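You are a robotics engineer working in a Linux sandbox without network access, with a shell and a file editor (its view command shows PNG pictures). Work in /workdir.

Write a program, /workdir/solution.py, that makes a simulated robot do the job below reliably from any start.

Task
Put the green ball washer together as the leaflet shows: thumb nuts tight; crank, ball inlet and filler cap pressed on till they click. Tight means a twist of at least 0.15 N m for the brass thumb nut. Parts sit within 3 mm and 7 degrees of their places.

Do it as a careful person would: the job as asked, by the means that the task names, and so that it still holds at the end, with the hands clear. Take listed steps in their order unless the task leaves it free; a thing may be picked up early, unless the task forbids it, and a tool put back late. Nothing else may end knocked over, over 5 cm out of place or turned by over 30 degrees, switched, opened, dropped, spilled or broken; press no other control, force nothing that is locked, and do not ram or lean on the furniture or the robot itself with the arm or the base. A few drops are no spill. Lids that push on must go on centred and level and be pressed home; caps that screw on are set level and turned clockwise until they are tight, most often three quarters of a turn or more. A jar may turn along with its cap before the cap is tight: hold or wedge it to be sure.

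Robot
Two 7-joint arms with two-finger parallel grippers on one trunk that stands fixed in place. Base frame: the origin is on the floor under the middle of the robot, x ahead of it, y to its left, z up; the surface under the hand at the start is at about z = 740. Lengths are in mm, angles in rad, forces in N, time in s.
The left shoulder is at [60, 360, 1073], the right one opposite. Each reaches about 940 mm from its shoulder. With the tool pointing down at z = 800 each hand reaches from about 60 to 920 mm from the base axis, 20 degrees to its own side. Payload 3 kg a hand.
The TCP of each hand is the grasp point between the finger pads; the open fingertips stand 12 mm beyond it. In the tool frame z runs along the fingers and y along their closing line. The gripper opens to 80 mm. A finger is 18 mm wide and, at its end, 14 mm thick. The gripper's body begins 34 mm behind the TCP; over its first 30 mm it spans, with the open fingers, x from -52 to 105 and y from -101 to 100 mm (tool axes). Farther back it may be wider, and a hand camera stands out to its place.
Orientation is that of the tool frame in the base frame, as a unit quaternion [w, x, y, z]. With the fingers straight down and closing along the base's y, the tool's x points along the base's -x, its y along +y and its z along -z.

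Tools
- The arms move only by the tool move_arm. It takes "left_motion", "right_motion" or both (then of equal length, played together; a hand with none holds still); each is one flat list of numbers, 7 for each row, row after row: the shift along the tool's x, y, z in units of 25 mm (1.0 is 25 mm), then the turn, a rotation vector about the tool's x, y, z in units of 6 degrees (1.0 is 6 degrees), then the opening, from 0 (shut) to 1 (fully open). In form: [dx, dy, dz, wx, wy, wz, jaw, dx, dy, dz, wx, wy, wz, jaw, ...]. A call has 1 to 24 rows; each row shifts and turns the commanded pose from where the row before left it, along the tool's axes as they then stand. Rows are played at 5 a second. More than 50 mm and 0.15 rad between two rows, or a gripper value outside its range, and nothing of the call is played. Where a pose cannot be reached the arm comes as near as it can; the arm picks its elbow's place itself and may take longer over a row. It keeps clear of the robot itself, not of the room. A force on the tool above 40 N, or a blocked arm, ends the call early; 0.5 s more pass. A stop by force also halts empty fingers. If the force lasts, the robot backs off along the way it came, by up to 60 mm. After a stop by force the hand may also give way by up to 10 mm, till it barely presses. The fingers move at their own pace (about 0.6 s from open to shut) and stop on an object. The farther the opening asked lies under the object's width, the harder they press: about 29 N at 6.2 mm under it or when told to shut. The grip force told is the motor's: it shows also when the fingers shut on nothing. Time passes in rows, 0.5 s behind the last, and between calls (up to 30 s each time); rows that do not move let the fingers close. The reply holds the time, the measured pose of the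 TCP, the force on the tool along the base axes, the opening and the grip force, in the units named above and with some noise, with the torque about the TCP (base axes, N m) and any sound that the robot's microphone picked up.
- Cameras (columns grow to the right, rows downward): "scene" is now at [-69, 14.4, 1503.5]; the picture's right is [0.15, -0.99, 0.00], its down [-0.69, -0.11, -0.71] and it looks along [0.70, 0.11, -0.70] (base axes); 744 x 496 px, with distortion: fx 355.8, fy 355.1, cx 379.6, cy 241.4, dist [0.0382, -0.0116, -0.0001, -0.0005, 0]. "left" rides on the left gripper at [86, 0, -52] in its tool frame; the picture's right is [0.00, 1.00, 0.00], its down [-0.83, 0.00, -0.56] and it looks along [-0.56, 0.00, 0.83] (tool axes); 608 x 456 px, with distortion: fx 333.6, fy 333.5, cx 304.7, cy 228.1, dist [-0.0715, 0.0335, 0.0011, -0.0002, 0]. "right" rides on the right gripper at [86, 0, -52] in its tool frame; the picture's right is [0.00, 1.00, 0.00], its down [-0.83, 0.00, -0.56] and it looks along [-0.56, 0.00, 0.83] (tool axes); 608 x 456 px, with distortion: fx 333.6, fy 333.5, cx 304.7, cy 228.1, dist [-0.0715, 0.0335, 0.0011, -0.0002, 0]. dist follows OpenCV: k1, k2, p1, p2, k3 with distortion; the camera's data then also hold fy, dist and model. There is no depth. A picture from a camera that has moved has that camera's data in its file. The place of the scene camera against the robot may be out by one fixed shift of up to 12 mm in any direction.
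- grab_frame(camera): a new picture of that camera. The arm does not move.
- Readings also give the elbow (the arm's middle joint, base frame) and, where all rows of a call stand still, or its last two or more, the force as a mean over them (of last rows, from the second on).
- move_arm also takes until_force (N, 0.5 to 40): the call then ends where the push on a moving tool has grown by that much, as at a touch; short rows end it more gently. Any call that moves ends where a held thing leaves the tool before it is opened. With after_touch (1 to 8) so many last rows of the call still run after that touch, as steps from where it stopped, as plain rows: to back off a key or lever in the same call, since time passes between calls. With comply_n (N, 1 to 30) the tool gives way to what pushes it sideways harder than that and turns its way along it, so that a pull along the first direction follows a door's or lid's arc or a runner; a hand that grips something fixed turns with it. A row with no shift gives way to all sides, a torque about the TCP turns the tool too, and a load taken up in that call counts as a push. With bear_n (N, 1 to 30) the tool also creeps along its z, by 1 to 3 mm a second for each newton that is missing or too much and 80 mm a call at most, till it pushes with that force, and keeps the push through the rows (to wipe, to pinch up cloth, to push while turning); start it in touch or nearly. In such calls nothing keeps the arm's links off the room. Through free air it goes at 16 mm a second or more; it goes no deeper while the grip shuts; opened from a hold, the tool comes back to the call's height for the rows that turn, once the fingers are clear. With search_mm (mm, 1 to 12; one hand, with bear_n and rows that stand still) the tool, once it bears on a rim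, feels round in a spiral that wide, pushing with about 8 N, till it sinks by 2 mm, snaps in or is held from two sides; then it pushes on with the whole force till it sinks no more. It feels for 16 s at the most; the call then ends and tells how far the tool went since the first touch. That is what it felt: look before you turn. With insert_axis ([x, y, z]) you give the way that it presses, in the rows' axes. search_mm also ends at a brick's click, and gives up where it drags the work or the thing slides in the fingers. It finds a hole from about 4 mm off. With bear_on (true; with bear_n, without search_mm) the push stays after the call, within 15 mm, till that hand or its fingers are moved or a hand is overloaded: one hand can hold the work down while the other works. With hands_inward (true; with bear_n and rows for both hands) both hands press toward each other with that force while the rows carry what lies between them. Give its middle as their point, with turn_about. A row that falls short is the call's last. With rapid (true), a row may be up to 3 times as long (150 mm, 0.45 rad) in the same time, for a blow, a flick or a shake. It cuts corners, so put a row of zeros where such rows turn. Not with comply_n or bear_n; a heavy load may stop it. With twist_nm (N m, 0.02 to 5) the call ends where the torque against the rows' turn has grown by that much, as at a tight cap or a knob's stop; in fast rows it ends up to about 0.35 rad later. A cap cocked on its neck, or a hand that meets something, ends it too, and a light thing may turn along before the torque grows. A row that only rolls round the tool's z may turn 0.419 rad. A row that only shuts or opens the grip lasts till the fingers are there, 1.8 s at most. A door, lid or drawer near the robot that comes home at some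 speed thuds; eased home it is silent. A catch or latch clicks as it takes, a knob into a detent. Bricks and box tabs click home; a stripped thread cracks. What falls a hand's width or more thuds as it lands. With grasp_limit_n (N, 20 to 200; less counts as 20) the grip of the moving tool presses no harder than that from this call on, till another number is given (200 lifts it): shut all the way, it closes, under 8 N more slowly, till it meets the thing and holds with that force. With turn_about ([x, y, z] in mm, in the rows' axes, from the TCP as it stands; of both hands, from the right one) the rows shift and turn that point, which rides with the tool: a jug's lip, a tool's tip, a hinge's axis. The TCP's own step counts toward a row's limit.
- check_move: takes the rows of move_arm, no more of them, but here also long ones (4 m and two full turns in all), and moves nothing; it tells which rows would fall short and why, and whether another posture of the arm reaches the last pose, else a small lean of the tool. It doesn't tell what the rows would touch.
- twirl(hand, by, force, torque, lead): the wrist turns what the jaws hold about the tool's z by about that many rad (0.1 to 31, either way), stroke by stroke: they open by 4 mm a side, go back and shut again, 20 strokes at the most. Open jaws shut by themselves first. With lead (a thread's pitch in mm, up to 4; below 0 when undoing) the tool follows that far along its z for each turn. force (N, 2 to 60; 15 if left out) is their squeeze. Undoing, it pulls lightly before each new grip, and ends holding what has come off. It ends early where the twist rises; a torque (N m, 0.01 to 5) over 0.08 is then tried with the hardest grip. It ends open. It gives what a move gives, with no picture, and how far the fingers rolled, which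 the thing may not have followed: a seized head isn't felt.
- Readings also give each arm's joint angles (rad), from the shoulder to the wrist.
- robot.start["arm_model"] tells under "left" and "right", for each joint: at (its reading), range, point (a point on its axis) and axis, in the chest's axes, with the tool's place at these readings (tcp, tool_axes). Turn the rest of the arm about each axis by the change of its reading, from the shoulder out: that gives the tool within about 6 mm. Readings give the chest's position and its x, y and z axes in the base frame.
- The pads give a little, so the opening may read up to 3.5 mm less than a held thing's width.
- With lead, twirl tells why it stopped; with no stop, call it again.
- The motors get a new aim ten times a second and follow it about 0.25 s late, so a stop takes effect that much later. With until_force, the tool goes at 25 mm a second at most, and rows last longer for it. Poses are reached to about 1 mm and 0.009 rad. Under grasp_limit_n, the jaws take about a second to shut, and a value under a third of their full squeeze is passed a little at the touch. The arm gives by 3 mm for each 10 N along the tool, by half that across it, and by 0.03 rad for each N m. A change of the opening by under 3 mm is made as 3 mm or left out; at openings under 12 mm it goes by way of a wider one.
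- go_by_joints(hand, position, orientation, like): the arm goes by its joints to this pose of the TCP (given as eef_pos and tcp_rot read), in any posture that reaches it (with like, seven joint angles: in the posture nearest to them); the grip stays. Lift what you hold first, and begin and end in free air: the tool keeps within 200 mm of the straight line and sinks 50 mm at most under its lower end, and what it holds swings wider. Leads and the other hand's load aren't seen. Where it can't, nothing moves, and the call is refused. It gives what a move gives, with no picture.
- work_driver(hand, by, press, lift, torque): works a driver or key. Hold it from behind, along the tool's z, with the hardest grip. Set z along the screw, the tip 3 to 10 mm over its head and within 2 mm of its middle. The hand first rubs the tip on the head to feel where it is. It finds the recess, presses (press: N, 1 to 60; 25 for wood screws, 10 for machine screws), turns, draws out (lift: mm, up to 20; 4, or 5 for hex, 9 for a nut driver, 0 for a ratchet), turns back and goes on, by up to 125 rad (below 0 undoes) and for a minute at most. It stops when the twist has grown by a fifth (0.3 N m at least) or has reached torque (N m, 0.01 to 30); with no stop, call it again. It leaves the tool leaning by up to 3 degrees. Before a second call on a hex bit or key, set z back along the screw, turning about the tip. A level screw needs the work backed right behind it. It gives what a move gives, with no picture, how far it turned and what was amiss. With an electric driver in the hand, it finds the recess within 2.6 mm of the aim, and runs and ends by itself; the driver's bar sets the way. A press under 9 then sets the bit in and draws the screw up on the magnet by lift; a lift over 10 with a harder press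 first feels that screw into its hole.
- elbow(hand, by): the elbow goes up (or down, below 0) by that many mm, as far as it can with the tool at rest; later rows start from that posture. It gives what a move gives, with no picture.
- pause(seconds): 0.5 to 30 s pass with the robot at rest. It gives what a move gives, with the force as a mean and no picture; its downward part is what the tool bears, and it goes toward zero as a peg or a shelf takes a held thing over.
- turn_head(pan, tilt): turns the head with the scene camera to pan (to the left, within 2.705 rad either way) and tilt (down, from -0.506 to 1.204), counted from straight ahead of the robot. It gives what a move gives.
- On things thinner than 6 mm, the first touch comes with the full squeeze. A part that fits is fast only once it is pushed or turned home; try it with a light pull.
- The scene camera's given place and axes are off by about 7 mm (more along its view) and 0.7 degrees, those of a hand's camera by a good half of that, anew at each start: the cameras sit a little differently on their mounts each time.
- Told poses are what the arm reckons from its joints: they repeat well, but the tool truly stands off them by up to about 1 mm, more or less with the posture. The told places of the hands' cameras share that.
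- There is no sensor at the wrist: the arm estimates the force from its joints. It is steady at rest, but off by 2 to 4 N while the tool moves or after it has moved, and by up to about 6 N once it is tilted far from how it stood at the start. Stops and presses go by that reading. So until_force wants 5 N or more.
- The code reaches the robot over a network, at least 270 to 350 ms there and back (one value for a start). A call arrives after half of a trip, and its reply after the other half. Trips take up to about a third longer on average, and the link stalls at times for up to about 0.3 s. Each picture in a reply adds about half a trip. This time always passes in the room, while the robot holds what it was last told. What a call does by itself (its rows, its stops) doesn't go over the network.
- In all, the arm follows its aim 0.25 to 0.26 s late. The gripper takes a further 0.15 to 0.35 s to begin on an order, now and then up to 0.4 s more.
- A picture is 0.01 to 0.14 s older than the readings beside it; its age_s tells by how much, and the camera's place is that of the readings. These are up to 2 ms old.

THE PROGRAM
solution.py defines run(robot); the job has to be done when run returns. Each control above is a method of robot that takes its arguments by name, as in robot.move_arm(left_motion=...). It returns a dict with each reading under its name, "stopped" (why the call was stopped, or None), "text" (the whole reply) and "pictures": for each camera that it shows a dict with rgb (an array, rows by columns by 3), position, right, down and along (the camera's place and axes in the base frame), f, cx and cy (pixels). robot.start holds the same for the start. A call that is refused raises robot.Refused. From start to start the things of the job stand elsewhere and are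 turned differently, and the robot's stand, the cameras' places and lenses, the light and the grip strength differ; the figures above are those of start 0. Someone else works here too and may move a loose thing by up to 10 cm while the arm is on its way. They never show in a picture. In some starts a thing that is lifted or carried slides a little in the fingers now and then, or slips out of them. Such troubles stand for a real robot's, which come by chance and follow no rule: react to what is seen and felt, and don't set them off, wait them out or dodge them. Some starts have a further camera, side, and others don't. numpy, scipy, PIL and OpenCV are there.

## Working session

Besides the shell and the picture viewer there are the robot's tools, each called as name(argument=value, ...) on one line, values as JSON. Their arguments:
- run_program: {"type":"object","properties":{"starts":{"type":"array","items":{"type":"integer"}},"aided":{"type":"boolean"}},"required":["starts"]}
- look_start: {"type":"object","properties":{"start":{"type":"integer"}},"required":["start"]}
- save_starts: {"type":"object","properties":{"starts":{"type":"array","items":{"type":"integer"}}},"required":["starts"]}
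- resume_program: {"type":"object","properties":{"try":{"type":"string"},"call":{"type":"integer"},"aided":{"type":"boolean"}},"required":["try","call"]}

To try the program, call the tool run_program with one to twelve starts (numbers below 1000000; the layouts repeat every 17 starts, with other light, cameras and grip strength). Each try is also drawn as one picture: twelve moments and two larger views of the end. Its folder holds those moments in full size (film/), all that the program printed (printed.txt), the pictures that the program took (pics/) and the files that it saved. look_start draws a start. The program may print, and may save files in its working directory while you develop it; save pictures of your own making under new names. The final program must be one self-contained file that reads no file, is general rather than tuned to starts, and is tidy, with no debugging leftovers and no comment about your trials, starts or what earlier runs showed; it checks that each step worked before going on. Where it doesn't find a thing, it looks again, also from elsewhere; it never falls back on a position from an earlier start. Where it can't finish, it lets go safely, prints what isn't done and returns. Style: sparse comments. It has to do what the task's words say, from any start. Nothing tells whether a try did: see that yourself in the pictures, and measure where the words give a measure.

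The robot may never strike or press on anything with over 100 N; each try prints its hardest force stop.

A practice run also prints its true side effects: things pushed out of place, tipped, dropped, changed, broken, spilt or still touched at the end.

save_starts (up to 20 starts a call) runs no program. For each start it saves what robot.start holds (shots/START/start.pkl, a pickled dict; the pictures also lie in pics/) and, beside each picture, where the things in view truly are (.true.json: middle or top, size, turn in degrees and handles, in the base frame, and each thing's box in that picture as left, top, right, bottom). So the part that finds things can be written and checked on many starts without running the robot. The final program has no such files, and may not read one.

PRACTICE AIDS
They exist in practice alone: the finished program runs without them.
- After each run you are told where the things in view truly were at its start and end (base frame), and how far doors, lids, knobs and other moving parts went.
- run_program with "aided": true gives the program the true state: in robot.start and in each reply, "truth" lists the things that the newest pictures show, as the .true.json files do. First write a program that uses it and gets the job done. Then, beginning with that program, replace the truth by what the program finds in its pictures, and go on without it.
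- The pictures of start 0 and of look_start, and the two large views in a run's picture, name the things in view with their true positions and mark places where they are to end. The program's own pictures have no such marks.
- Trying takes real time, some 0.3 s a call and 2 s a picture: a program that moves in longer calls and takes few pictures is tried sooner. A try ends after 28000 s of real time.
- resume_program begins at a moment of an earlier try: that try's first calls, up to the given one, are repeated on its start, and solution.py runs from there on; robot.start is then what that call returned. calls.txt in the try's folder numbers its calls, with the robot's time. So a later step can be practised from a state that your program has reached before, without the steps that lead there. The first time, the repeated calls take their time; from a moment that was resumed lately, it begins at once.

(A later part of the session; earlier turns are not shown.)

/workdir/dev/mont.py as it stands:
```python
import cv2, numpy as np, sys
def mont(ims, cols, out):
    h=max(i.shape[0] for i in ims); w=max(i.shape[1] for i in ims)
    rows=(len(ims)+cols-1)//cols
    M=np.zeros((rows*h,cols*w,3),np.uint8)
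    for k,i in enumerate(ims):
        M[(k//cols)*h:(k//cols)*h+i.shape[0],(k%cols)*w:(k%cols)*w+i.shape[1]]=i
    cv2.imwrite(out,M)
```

```bash
cd /workdir; cat src/i_*.py; cat dev/harness.py dev/x4.py dev/build.py dev/sub.py dev/log.sh dev/show.py
```

```text
# ---------------------------------------------------------------- handling parts

class Job:
    def __init__(self, robot):
        self.bench = Bench(robot)
        self.seats = leaflet_order()

    def prepare(self):
        bench = self.bench
        bench.find_fixtures()
        for arm in bench.arms[::-1]:
            bench.calibrate(arm)
            bench.survey(arm, 0, 2)
        for arm in bench.arms:
            bench.survey(arm, 2, None)

    # ------------------------------------------------------------ taking and leaving

    def fetch(self, seat):
        """Looks closely at the part that suits a seat best and picks it up."""
        bench = self.bench
        if seat.kind in bench.missing():
            bench.seek(seat.kind, next((p for kind, p in bench.mistakes[::-1] if kind is seat.kind), bench.tub.middle))
        if not bench.loose(seat.kind):
            raise Trouble(f'no {seat.kind.name} was found')
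        plan = plan_for(bench, bench.loose(seat.kind), seat)
        if plan is None:
            raise Trouble(f'no way to bring the {seat.kind.name} to its seat')
        arm, grip, kind = plan.arm, plan.grip, seat.kind
        tool = plan.start @ grip.pose
        hover = shift(z=max(45, bench.level + CLEAR + 16 - tool[2, 3])) @ tool
        arm.jaw = min(80, grip.width + 12)
        bench.travel(arm, hover)
        seen = [t for t in bench.observe(arm) if t.kind is kind and distance(t.pose, plan.start) < 10]
        pose = seen and kind.nearest(seen[0].pose, plan.start)
        if not seen or angle(pose, plan.start) > 12:
            raise Trouble(f'the {kind.name} is not where it was')
        thing, tool = seen[0], pose @ grip.pose
        if room_for(bench, tool, arm.jaw, bench.cloud(thing))[1] < 1.5:
            raise Trouble(f'no room to take the {kind.name}')
        arm.move(placed(tool, (*tool[:2, 3], arm.aim[2, 3])), 30)
        if arm.feel(tool, 10) > 3:
            arm.move(hover, 40)
            raise Trouble(f'the hand met something at the {kind.name}')
        arm.set_jaw(0)
        if not -5 < arm.opening - grip.width < 3:
            arm.set_jaw(grip.width + 12)
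            arm.move(hover, 40)
            raise Trouble(f'the fingers missed the {kind.name}')
        held = inv(arm.pose) @ pose
        arm.held, arm.grip, thing.state = thing, between(held, placed(inv(grip.pose), held[:3, 3]), 0.5), 'held'
        arm.grip[1, 3] = inv(grip.pose)[1, 3]
        arm.width = grip.width
        self.check_grip(arm, bench.look(arm))
        if thing.rest:
            bench.things.append(thing.rest)
            thing.rest = None
        arm.rise(hover[2, 3] + 25 - arm.aim[2, 3])
        self.check_grip(arm, bench.look(arm))
        return plan

    def check_grip(self, arm, view):
        """Measures how the held part sits in the fingers, going by its known height in them."""
        thing, tool = arm.held, inv(arm.mount)
        up = inv(view.pose)[:3, 2]
        about = pose_of(apply(tool @ arm.grip, thing.kind.solid.middle), np.c_[np.cross(tool[:3, 1], up), tool[:3, 1], up])
        T, share = fit_pose(view, thing, tool @ arm.grip, (1.5, 0.3, 0.03, 0.3, 0.5, 0.3), (7, 5, 3, 2, 2), about)
        arm.grip = arm.mount @ T
        view.blockers[-1] = (thing, thing.kind.solid, T)
        return share

    def let_go(self, arm, state, rise):
        thing = arm.held
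        thing.pose, thing.state = arm.pose @ arm.grip, state
        arm.held = None
        arm.set_jaw(arm.width + 6)
        arm.rise(rise)

    def set_down(self, arm, pose):
        bench, thing = self.bench, arm.held
        bench.travel(arm, shift(z=CLEAR - 4) @ pose @ inv(arm.grip))
        bench.observe(arm)
        self.check_grip(arm, bench.look(arm))
        tool = pose @ inv(arm.grip)
        arm.feel(shift(z=3) @ tool, 10)
        arm.feel(shift(z=-1) @ tool, 6, 5)
        self.let_go(arm, 'loose', CLEAR)
        thing.pose, thing.range = pose, np.inf

    # ------------------------------------------------------------ fitting

    def seat_pose(self, view, seat):
        """Brings the washer's pose up to date from a view, truest round a seat, and returns the seat's."""
        bench = self.bench
        about = bench.tub.pose @ shift(*seat.pose[:3, 3])
        bodies = [t for t in bench.things if t is bench.tub or t.kind is LID and t.state == 'seated']

        def moved(x):
            return about @ shift(*x[:2]) @ rz(x[2]) @ inv(about)

        x, shares = fit_edges([(view, t, t.kind.solid, lambda x, t=t: view.local(moved(x) @ t.pose)) for t in bodies],
                              (2, 2, 0.5), (8, 5, 3, 2, 2))
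        print('     washer', x, np.round(shares, 2))  #dbg
        if max(shares) > 0.35:
            for thing in bench.things:
                if thing is bench.tub or thing.state == 'seated':
                    thing.pose = moved(x) @ thing.pose
                    note(view, thing, view.local(thing.pose)) if thing in bodies else None  #dbg
        return bench.tub.pose @ seat.pose

    def enter(self, arm, seat, pose):
        """Brings the held part into its seat as far as it goes lightly; returns its pose there and how far it is from home."""
        bench = self.bench
        way = bench.tub.pose[:3, :3] @ seat.way

        def out(length):
            return shift(*way * length) @ pose @ inv(arm.grip)

        def left():
            return (arm.pose - out(0))[:3, 3] @ way

        bench.travel(arm, out(seat.entry + 10))
        for attempt in range(3):
            for _ in range(3):
                view = bench.look(arm)
                self.check_grip(arm, view)
                pose = seat.kind.nearest(self.seat_pose(view, seat), pose)
                if distance(out(seat.entry + 10), arm.pose) < 2.5 and angle(out(0), arm.pose) < 1.5:
                    break
                arm.move(out(seat.entry + 10), 25)
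            arm.line_up(out(seat.entry + 3), way)
            rise = room_for(bench, out(0), arm.width + 6, bench.cloud(), seat.drop)[0]
            arm.feel(shift(*way * (rise - seat.entry - 3)) @ arm.aim, 8)
            print('   rise', rise, 'left', round(left(), 1))  #dbg
            if left() > max(rise + 2.5, seat.short):
                arm.search(-way, 3 + attempt)
                arm.feel(shift(*way * min(0, rise - left())) @ arm.aim, 8)
                print('   SEARCHED', (arm.pose - out(0))[:3, 3])  #dbg
            if left() < max(rise + 2.5, seat.short):
                return pose, left()
            arm.move(out(seat.entry + 10), 25)
        raise Trouble(f'the {seat.name} does not go in')

    def insert(self, arm, seat, pose):
        bench, thing = self.bench, arm.held
        arm.clicked = False
        pose, left = self.enter(arm, seat, pose)
        if seat.kind is NUT:
            self.screw(arm, left)
        elif seat.press and not arm.clicked:
            arm.feel(shift(*-22 * bench.tub.pose[:3, :3] @ seat.way) @ arm.aim, seat.press, 10)
            print('   pressed', (arm.pose @ arm.grip - pose)[:3, 3], arm.clicked)  #dbg
        self.let_go(arm, 'seated', seat.entry + 25 - left)
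        thing.pose, seat.thing = pose, thing
        view = bench.look(arm)
        fit_pose(view, thing, view.local(seat.kind.nearest(self.seat_pose(view, seat), pose)), (1, 1, 3, 2, 2, 2), (6, 4, 3, 2))
        if seat.press and not arm.clicked:
            self.press_home(arm, seat)
        seat.done = True

    def press_home(self, arm, seat):
        """Presses a part with the fingertips till it clicks."""
        bench = self.bench
        way = bench.tub.pose[:3, :3] @ seat.way
        if seat.kind is CRANK:
            tool, arm.jaw = bench.tub.pose @ shift(0, -98.3, 72) @ rz(90) @ DOWN, 0
        else:
            top = seat.kind.solid.corners[:, 2].max()
            tool = placed(rz(heading(arm.aim @ DOWN)) @ DOWN, apply(bench.tub.pose @ seat.pose, (top + 12) * Z))
            arm.jaw = 41 if seat.kind is INLET else 0
        bench.travel(arm, shift(*15 * way) @ tool)
        helper = seat.kind is CRANK and self.brace(arm)
        for force in (28, 36):
            if not arm.clicked:
                arm.feel(shift(*-25 * way) @ tool, force, 10)
                print('   pushed', (arm.pose - tool)[:3, 3], arm.clicked)  #dbg
                arm.move(shift(*15 * way) @ tool, 25)
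        if helper:
            helper.move(shift(*-8 * way) @ helper.aim, 25)
            helper.rise(60)

    def brace(self, arm):
        """Sets the other hand's fingers against the tub's left side, so that it can't slide away from the crank."""
        bench = self.bench
        helper, tool = bench.arms[0], bench.tub.pose @ shift(0, 69.5, 90) @ rz(-90) @ DOWN
        helper.jaw = 0
        bench.travel(helper, tool @ shift(x=8), alone=False)
        helper.feel(tool, 5, 10)
        return helper

    def screw(self, arm, high):
        """Turns the held nut down its stud, stroke by stroke, till it is tight."""
        axis, home = shift(*(arm.pose @ arm.grip)[:3, 3]), arm.pose

        def tool(turned, down):
            return shift(z=-min(down, high)) @ axis @ rz(turned) @ inv(axis) @ home

        def stroke(stop, step, lead):
            turns = np.linspace(now, stop, 1 + int(np.ceil(abs(stop - now) / step)))
            return [tool(turned, down + lead * (now - turned) / 360) for turned in turns]

        first, last = swing_of(self.bench, arm, lambda turned: tool(turned, high))
        print('   swing', first, last)  #dbg
        now, down = 0, 0.0
        while down < high + 3 and first - last >= 50:
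            if now - last < min(90, first - last):
                arm.jaw = 30
                arm.play([arm.aim] + stroke(first, 21, 0)[1:], touching=True, rapid=True)
                now = first
            arm.jaw, stop = 0, last
            if down < high + 0.2:
                stop = max(last, now - 360 * (high + 0.3 - down))
                if arm.play([arm.aim] + stroke(stop, 21, 1)[1:], touching=True, rapid=True):
                    break
            elif self.slips_round(arm, stroke(stop, 12, 1)):
                return
            now, down = stop, down + (now - stop) / 360
            print('   now', round(now), 'down', round(down, 2), 'of', round(high, 2))  #dbg
        raise Trouble('a thumb nut does not get tight')

    def slips_round(self, arm, poses):
        """Turns on in small steps till the nut holds out against the full grip: then its corners pry the fingers apart."""
        least = np.inf
        for pose in poses:
            arm.play([pose], touching=True)
            least = min(least, arm.opening)
            print('      M', arm.moment[2])  #dbg
            if arm.opening > least + 0.5:
                return True
        return False

    def recover(self):
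        """Clears up after a step that went wrong."""
        bench = self.bench
        for arm in bench.arms:
            if arm.held and arm.lost_grip():
                bench.things.remove(arm.held)
                bench.mistakes.append((arm.held.kind, apply(arm.pose @ arm.grip, arm.held.kind.solid.middle)))
                arm.held = None
                arm.rise(30)
            elif arm.held:
                raise Trouble('stuck with a part')

    def install(self, seat):
        for _ in range(8):
            try:
                plan = self.fetch(seat)
                if plan.direct:
                    return self.insert(plan.arm, seat, plan.stop)
                self.set_down(plan.arm, plan.stop)
            except Trouble as trouble:
                print('TROUBLE', trouble)
                self.recover()
        raise Trouble(f'the {seat.name} could not be fitted')
# ======== DEV HARNESS ========
import pickle, time, io, base64, sys, traceback, os
np.set_printoptions(suppress=True, precision=2, linewidth=200)
KINDS = {k.name: k for k in list(globals().values()) if isinstance(k, Kind)}
PICS = []
_print = print
_log = open('log.txt', 'w')
def print(*a, file=None, **k):
    _print(*a, file=_log, flush=True, **k)
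    if a and str(a[0]).startswith(('END', '!!', 'Not', 'Done')): _print(*a, **k)
VERBOSE = globals().get('VERBOSE', 1)
def P6(T): return f"[{T[0,3]:.1f} {T[1,3]:.1f} {T[2,3]:.1f} | " + ' '.join(f'{a:.1f}' for a in np.degrees(rotvec(T))) + ']'
class Spy:
    def __init__(s, robot, n=0):
        s.r = robot; s.start = robot.start; s.Refused = robot.Refused; s.n = n; s.t = 0; s.truth = robot.start.get('truth'); s.hard = 0
    def __getattr__(s, name):
        f = getattr(s.r, name)
        def call(**k):
            o = f(**k); s.n += 1
            s.t = o.get('t', s.t)
            if o.get('truth'): s.truth = o['truth']
            if name == 'grab_frame':
                o['pictures'][k['camera']]['no'] = s.n; PICS.append(s.n)
                if VERBOSE: print(f"  #{s.n} pic {k['camera']}")
            elif 'left_eef_pos' in o:
                h = k.get('hand') or ('left' if 'left_motion' in k else 'right')
                extra = {a: (round(b, 3) if isinstance(b, float) else b) for a, b in k.items() if 'motion' not in a and a not in ('hand', 'like', 'position', 'orientation')}
                lines = [l for l in o['text'].split('\n') if not l.startswith(('t:', 'left_', 'right_', 'chest', 'head', 'stops so')) and 'joints allow' not in l and l.strip()]
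                if VERBOSE or o['stopped'] or lines:
                    print(f"  #{s.n} {s.t:.0f}s {name[:4]} {h[0]} n{len(k.get(h + '_motion', [])) // 7} {o[h + '_eef_pos']} F{o[h + '_wrist_force']} {'M' + str(o[h + '_moment']) if 'twist_nm' in k or name != 'move_arm' else ''} o{o[h + '_opening']} g{o[h + '_finger_force']} q3 {o[h + '_joint angles'][2]:.1f}", extra or '', ' '.join(lines).replace('the force on the tool changed by as much as was asked; the commanded pose now lies on the row', 'TOUCH').replace("'s line, as far along as the tool got", '')[:400])
            return o
        return call
class Pk(pickle.Pickler):
    def persistent_id(s, o):
        if isinstance(o, Kind): return 'K' + o.name
        if isinstance(o, Spy): return 'robot'
        if isinstance(o, type) and o.__name__ in globals() and globals()[o.__name__] is o and o.__name__ not in ('Rotation',): return 'C' + o.__name__
def checkpoint(obj, spy, tag):
    b = io.BytesIO(); Pk(b).dump((spy.n, obj)); open(f'state_{spy.n:04d}_{tag}.pkl', 'wb').write(b.getvalue())
def restore(data, spy):
    class U(pickle.Unpickler):
        def persistent_load(s, i): return spy if i == 'robot' else KINDS[i[1:]] if i[0] == 'K' else globals()[i[1:]]
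    n, obj = U(io.BytesIO(data)).load(); spy.n = n
    return obj
_vinit = View.__init__
def _v(self, picture, level=740.0):
    _vinit(self, picture, level); self.no = picture.get('no', 0)
View.__init__ = _v
FITS = []
def note(view, thing, T, tag=''):
    FITS.append((view.no, thing.kind.name, T, tag, [(getattr(getattr(o, 'kind', None), 'name', 'finger'), B) for o, s, B in view.blockers if o is not thing]))
_fit_pose = fit_pose
def fit_pose(view, thing, T, *a, **k):
    R, share = _fit_pose(view, thing, T, *a, **k)
    note(view, thing, R, f'{share:.2f}')
    m = shift(*thing.kind.solid.middle)
    if VERBOSE: print(f"     fit {thing.kind.name} {P6(inv(T @ m) @ R @ m)} share {share:.2f} like {likeness(view, thing, thing.kind.solid, R):.2f}")
    return R, share
_spot = spot
def spot(sight, kind, allowed):
    r = _spot(sight, kind, allowed)
    if r[0] and r[1] + r[2] > 1.0:
        print(f"     spot {kind.name} {r[0].middle.round(1)} yaw {heading(r[0].pose):.0f} {r[1]:.2f}+{r[2]:.2f} vis {in_sight(sight.view, None, kind.solid, r[0].pose):.2f} range {np.linalg.norm(r[0].middle - sight.view.pose[:3, 3]):.0f}")
        note(sight.view, r[0], sight.view.local(r[0].pose), f'spot {r[1]:.2f}+{r[2]:.2f}')
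    return r
_observe = Bench.observe
def _o(self, arm, *a, **k):
    before = {t: t.middle for t in self.things}; t0 = time.process_time()
    r = _observe(self, arm, *a, **k)
    print(f"     observe {time.process_time() - t0:.1f}s", ' '.join(f"{t.kind.name.split()[-1][:4]}{np.linalg.norm(t.middle - before[t]):.1f}" if t in before else '+' + t.kind.name for t in r), ' '.join(f'LOST {t.kind.name} {p}' for t, p in before.items() if not any(u.kind is t.kind and np.linalg.norm(u.middle - p) < 6 for u in self.things)))
    return r
Bench.observe = _o
_cal = Bench.calibrate
_fit_edges = fit_edges
def fit_edges(sightings, slack, *a, **k):
    x, sh = _fit_edges(sightings, slack, *a, **k)
    if len(slack) >= 10: print('     joint', x[:10], np.round(sh, 2))
    return x, sh
def _c(self, arm):
    _cal(self, arm); print('CAL', arm.name, P6(arm.camera_error), arm.bias, 'tub', P6(self.tub.pose), 'leaflet', P6(self.leaflet.pose))
Bench.calibrate = _c
_plan_for = plan_for
def plan_for(bench, things, seat, *a, **k):
    t0 = time.process_time(); p = _plan_for(bench, things, seat, *a, **k)
    print(f'PLAN {seat.name} {time.process_time() - t0:.1f}s', p and f"cost {p.cost:.1f} {p.arm.name} w{p.grip.width} from {P6(p.start)} to {P6(p.stop)} direct {p.direct} tool {P6(p.start @ p.grip.pose @ DOWN)} -> {P6(p.stop @ p.grip.pose @ DOWN)}")
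    return p
_run = globals().get('run')
def run(robot):
    spy = Spy(robot); t0 = time.time(); c0 = time.process_time()
    try:
        if 'STATE' in globals():
            obj = restore(base64.b64decode(STATE), spy)
            for arm in getattr(obj, 'bench', obj).arms:
                was = arm.pose
                if 'left_eef_pos' in robot.start: arm.read(robot.start)
                else: arm.read(robot.pause(seconds=0.5)); spy.n += 1
                assert distance(was, arm.pose) < 3, f'replay drifted {arm.name} {distance(was, arm.pose):.0f}'
            for a, b in zip(sum(obj.steps, []), sum(leaflet_steps(), [])): a.__dict__.update({k: v for k, v in b.__dict__.items() if k not in ('thing', 'done')})
            resumed(obj, spy)
        else:
            globals().get('main', _run)(spy)
    except Exception:
        print('!!', traceback.format_exc()[-900:])
    _print('TROUBLES', [l.strip()[8:] for l in open('log.txt') if l.startswith('TROUBLE')])
    pickle.dump((PICS, FITS), open('fits.pkl', 'wb'))
    print(f'END calls {spy.n} robot time {spy.t:.0f} real {time.time() - t0:.0f} cpu {time.process_time() - c0:.0f}')
SEATS = globals().get('SEATS', (0, 99))
def work(j, spy):
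    seats = [s for step in j.steps for s in step]
    for i, s in enumerate(seats[:SEATS[1]]):
        if not s.done:
            print('=====', s.name); j.install(s); checkpoint(j, spy, f's{i}')
    for a in j.bench.arms: j.bench.park(a)
def main(spy):
    j = Job(spy); j.prepare(); checkpoint(j, spy, 'survey'); work(j, spy)
def resumed(j, spy): work(j, spy)
"""build.py [final] | [extra.py ...] [state.pkl]"""
import sys,glob,base64
src='\n\n'.join(open(f).read().strip('\n')+'\n' for f in sorted(glob.glob('/workdir/src/*.py')))
if sys.argv[1:]==['final']: src='\n'.join(l for l in src.split('\n') if not l.endswith('#dbg'))
else:
    src+='\n\n'+open('/workdir/dev/harness.py').read()
    for a in sys.argv[1:]:
        src+='\n\n'+(f"STATE = {base64.b64encode(open(a,'rb').read())!r}\n" if a.endswith('.pkl') else open(a).read())
open('/workdir/solution.py','w').write(src); compile(src,'solution.py','exec'); print(len(src.split('\n')),'lines')
def sub(p,a,b):
    p='/workdir/src/'+[f for f in __import__('os').listdir('/workdir/src') if f.startswith(p)][0] if len(p)==1 else p
    s=open(p).read(); assert s.count(a)>=1,(p,a); open(p,'w').write(s.replace(a,b))
#!/bin/bash
# log.sh RUN [from-regex] : compact log
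sed -n "/${2:-=====}/,\$p" /workdir/runs/$1*/log.txt | grep -v ' pic ' | sed "s/{'until_force': \([0-9.]*\)}/u\1/; s/ q3 [-0-9.]*//; s/ move / /; s/, / /g; s/  */ /g" | cut -c1-${W:-190}
"""show.py RUN call[w|c] ... : overlays of the fits made in those pictures (w whole picture, c colour classes)"""
exec(open('/workdir/dev/lib.py').read())
KINDS={k.name:k for k in list(globals().values()) if isinstance(k,Kind)}
def load_run(run):
    d=glob.glob(f'/workdir/runs/{run}*')[0]
    pics,fits=pickle.load(open(d+'/fits.pkl','rb'))
    files=[f[:-4] for f in sorted(glob.glob(d+'/pics/*.png'),key=lambda f:int(f.split('/')[-1].split('_')[0])) if not f.split('/')[-1].startswith('000')]
    return dict(zip(pics[::-1],files[::-1])),fits
def view_of(files,fits,no):
    v=loadv(files[no],False); v.name=str(no); v.no=no
    for n,k,T,tag,bl in fits:
        if n==no: v.blockers=[(k2,KINDS[k2].solid if k2 in KINDS else FINGER,B) for k2,B in bl]; break
    return v
if __name__=='__main__':
    files,fits=load_run(sys.argv[1]); ims=[]; n=len(sys.argv)-2; size=760 if n<=2 else 600 if n<=6 else 420
    for a in sys.argv[2:]:
        no=int(a.rstrip('wcnl')); v=view_of(files,fits,no)
        mine=[f for f in fits if f[0]==no]
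        if 'l' in a: mine=mine[-1:]
        if 'c' in a: ims.append(cv2.resize(PAL[v.colours][::-1,::-1],None,fx=size/608,fy=size/608,interpolation=cv2.INTER_NEAREST)); continue
        pts=[]
        for _,k,T,tag,bl in mine:
            v.blockers=[(k2,KINDS[k2].solid if k2 in KINDS else FINGER,B) for k2,B in bl]
            q=apply(T,KINDS[k].solid.seen_edges(inv(T)[:3,3])[0]); pts.append(v.project(q[v.shows(q,'me')]))
        uv=np.concatenate(pts) if pts else np.zeros((0,2))
        lo,hi=(np.zeros(2),v.size*1.) if 'w' in a or not len(uv) else (uv.min(0)-25,uv.max(0)+25)
        k=size/(hi-lo).max()
        im=cv2.warpAffine(bright(v),np.array([[-k,0,hi[0]*k],[0,-k,hi[1]*k]]),tuple(((hi-lo)*k).astype(int)),flags=cv2.INTER_CUBIC)
        if 'n' not in a:
            for p in uv: cv2.circle(im,tuple(np.round((hi-p)*k*16).astype(int)),8 if k<2 else 13,(0,0,255),-1,cv2.LINE_AA,4)
        cv2.putText(im,a+' '+' '.join(f[3] for f in mine[-2:]),(3,14),0,.5,(0,255,255),1); ims.append(im)
    mont(ims,min(n,2 if n in (2,4) else 3 if n<=9 else 4),'/workdir/v/a.png')
```

```bash
cd /workdir; cat dev/lib.py dev/tp.py dev/truth.py dev/q6.py dev/map.py; ls runs shots | head -80
```

```text
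import sys,glob,time,json,os,pickle; sys.path.insert(0,'/workdir/dev')
from mont import mont
for _f in sorted(glob.glob('/workdir/src/*.py')): exec(compile(open(_f).read(),_f,'exec'))
np.set_printoptions(suppress=True,precision=2,linewidth=200)
CAL={0:{'right':np.array([-1.013,-0.718,-3.963,-.363,-.247,.222]),'left':np.array([2.135,-0.684,-1.02,-.547,.379,-.057])},
     7:{'right':np.array([2.489,-2.893,-4.444,-.103,-.548,.017]),'left':np.array([-4.301,1.965,2.829,-.197,-.336,.207])}}
def loadv(path,cal=True):
    p=json.load(open(path+'.json')); p['rgb']=cv2.imread(path+'.png')[...,::-1].copy(); v=View(p); v.name=path.split('/')[-1]
    v.hand=v.name.split('_')[1]
    if cal and v.hand!='scene': v.pose=v.told@twist(CAL[int(path.split('_start')[1].split('/')[0])][v.hand])
    return v
def V(n,run='007_start0',cal=True):
    return loadv(glob.glob(f'/workdir/runs/{run}/pics/{n:03d}_*.png')[0][:-4],cal)
PAL=np.array([(110,110,110),(0,170,0),(255,60,0),(0,230,255),(0,0,255),(0,0,0),(255,255,255),(40,100,160),(160,110,90),(255,255,0)],np.uint8)
def bright(v): return np.clip(255*(np.clip(v.tone,0,999)/190)**.7,0,255).astype(np.uint8)[...,::-1].copy()
def overlay(v,items,k=3,pad=15,size=None,whole=False):
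    pts=[]
    for s,T in items:
        p=s.seen_edges(inv(T)[:3,3])[0]; q=apply(T,p); pts.append(v.project(q[v.shows(q,T)]))
    uv=np.concatenate(pts) if pts else np.zeros((0,2))
    if len(uv)==0 or whole: lo,hi=np.zeros(2),v.size*1.
    else: lo=uv.min(0)-pad; hi=uv.max(0)+pad
    if size: k=size/(hi-lo).max()
    M=np.array([[-k,0,hi[0]*k],[0,-k,hi[1]*k]])
    im=cv2.warpAffine(bright(v),M,tuple(((hi-lo)*k).astype(int)),flags=cv2.INTER_CUBIC)
    for p in uv: cv2.circle(im,tuple(np.round((hi-p)*k*16).astype(int)),10 if k<2 else 14,(0,0,255),-1,cv2.LINE_AA,4)
    cv2.putText(im,getattr(v,'name',''),(3,14),0,.5,(0,255,255),1)
    return im
"""offline planning test on the true layouts"""
exec(open('/workdir/dev/lib.py').read()); exec(open('/workdir/dev/truth.py').read())
def P6(T): return f"[{T[0,3]:.0f} {T[1,3]:.0f} {T[2,3]:.0f}|" + ' '.join(f'{a:.0f}' for a in np.degrees(rotvec(T))) + ']'
class R: pass
L=pickle.load(open('/workdir/dev/leaflets.pkl','rb'))
def world(st):
    r=R(); r.start=pickle.load(open(f'/workdir/shots/{st}/start.pkl','rb'))
    j=Job(r); b=j.bench
    b.tub=Thing(TUB,shift(720-float(os.environ.get('PULL',0)),150 if st in (7,9,12,14) else 50,740),'fixed'); b.leaflet=Thing(LEAFLET,L[st],'fixed'); b.things=[b.tub,b.leaflet]
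    for k,p,yaw in truth_of(st):
        if any(t.kind is k and np.linalg.norm(t.middle[:2]-p[:2])<5 for t in b.things): continue
        stand,_,rest=k.stands[0]; base=shift(p[0],p[1],740)@rz(yaw)@shift(*-apply(stand,k.solid.middle)[:2])
        b.things.append(Thing(k,base@stand,'loose',rest and Thing(rest,base,'fixed')))
        b.ground+=[p[:2]+12*np.array(w) for w in ((1,0),(-1,0),(0,1),(0,-1))]
    return j
def carry_out(b,seat,out):
    for n in range(6):
        if not b.loose(seat.kind): out.append(seat.name+' unseen'); return
        try: p=plan_for(b,seat)
        except Trouble: p=None
        th=p.thing if p else b.loose(seat.kind)[0]
        if th.rest: b.things.append(th.rest); th.rest=None
        if p:
            tilt=lambda T: np.degrees(np.arccos(np.clip(-T[2,2],-1,1)))*(1 if T[2,0]>=0 else -1)
            out.append(f"{''.join(w[0] for w in seat.name.split())}:{p.arm.name[0]}{p.cost:.0f}{'S' if p.grip.skewed else ''}"+(f"/t{tilt(p.start.tool):.0f}>{tilt(p.stop.tool):.0f}".replace('/t0>0','').replace('/t-0>-0',''))+('' if p.stop.seated else f"@{p.stop.pose[0,3]:.0f},{p.stop.pose[1,3]:.0f}"))
        else: out.append(seat.name.upper()+' NONE')
        if p is None or p.stop.seated: th.pose,th.state=b.tub.pose@seat.pose,'seated'; return
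        th.pose=p.stop.pose
    out.append('LOOP'); th.pose,th.state=b.tub.pose@seat.pose,'seated'
if __name__=='__main__':
  for st in map(int,sys.argv[1:]):
    j=world(st); b=j.bench; out=[]; t0=time.time()
    for seat in j.seats: carry_out(b,seat,out)
    print(st,f'{time.time()-t0:.0f}s',' '.join(out))
NAMES={'blue brush pad':PAD,'white lower bearing':LOWER,'black upper bearing':UPPER,'cream brush roller':ROLLER,'green washer lid':LID,'white flag sign':SIGN,'red-handled crank':CRANK,'brass thumb nut':NUT,'yellow ball inlet':INLET,'blue filler cap':CAP}
def truth_of(st):
    out={}
    for f in glob.glob(f'/workdir/shots/{st}/pics/*.true.json'):
        for t in json.load(open(f))['things']:
            if t['name'] in NAMES: out[tuple(t['centre'])]=(NAMES[t['name']],np.array(t['centre']),t['yaw']+(0 if NAMES[t['name']] in (ROLLER,CRANK) else 90))
    return list(out.values())
def fingers(v,o=80.1):
    M=np.eye(4); M[:3,:3]=np.array([[0,1,0],[-.827,0,-.562],[-.562,0,.827]]).T; M[:3,3]=86.3,0,-51.6
    C=inv(M@inv(v.told)@v.pose)
    return [('hand',FINGER,C@F@shift(y=o/2)) for F in (np.eye(4),rz(180))]
import sys; sys.argv=sys.argv[:1]
exec(open('/workdir/dev/tp.py').read())
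j=world(12); b=j.bench
def why(thing,grips,top=12):
    k=thing.kind; cloud=b.cloud(thing); print(k.name,P6(thing.pose)); res=[]
    tools=[(g,thing.pose@T@g.pose) for g in grips for T in k.alike]; tools=[(g,T) for g,T in tools if T[2,2]<-.5 and abs(T[2,1])<.3]
    for arm in b.arms:
        q,c=arm.chain.solve([T for g,T in tools]); c2=arm.chain.solve([shift(z=90)@T for g,T in tools])[1]
        for (g,T),c,c2 in zip(tools,c,c2):
            if np.isfinite(c):
                h=bare_hand(round(g.width+12)); gaps={t.kind.name:round(float(h.clearance(T,apply(t.pose,t.kind.solid.cloud),0,12)),1) for t in b.standing() if t is not thing}
                res.append((min(gaps.values()),arm.name,round(c,1),round(c2,1),g.width,P6(T@DOWN),{a:v for a,v in gaps.items() if v<12},'table',round(apply(T,h.corners)[:,2].min()-740,1),'wrist',round(arm.chain.clearance(T,cloud))))
    for r in sorted(res,key=lambda r:-r[0])[:top]: print('  ',*r)
    print(len(res),'reachable')
t=max(b.loose(LOWER),key=lambda t:t.pose[0,3]); b.things=[u for u in b.things if u.kind is not LOWER or u is t]
why(t,[*LOWER.grips,*LOWER.spare],25)
b.things.remove(t); why(b.loose(ROLLER)[0],ROLLER.grips)
import sys; A=sys.argv[1:]; sys.argv=sys.argv[:1]
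exec(open('/workdir/dev/tp.py').read())
def draw(b,tag=''):
    im=np.full((560,860,3),200,np.uint8)
    for t in sorted(b.standing(),key=lambda t:t.middle[2]):
        s=t.kind.solid
        for piece,c in zip(np.split(apply(t.pose,s.corners),s.cuts),s.colours):
            cv2.fillConvexPoly(im,cv2.convexHull(np.int32(np.c_[520-piece[:,1],1040-piece[:,0]])),[int(v) for v in PAL[c]])
    for x in range(500,1040,100): cv2.putText(im,str(x),(0,1044-x),0,.4,(0,0,255))
    for y in range(-300,520,100): cv2.putText(im,str(y),(510-y,555),0,.4,(0,0,255))
    cv2.putText(im,tag,(40,20),0,.7,(0,0,255),2); return im
if A: mont([draw(world(int(s)).bench,s) for s in A],2,'/workdir/v/a.png')
runs:
002_start1
003_start0
004_start0
005_start0
006_start7
007_start0
008_start0
009_start0
010_start0
010_start7
011_start0
012_start9
013_start0
014_start0
015_start0
016_start0
017_start0
018_start0
019_start0
020_start0
021_start0
022_start0
023_start0
024_start1
024_start3
024_start7
024_start8
025_start0
026_start0

shots:
0
1
10
11
12
13
14
15
16
2
3
4
5
6
7
8
9
```

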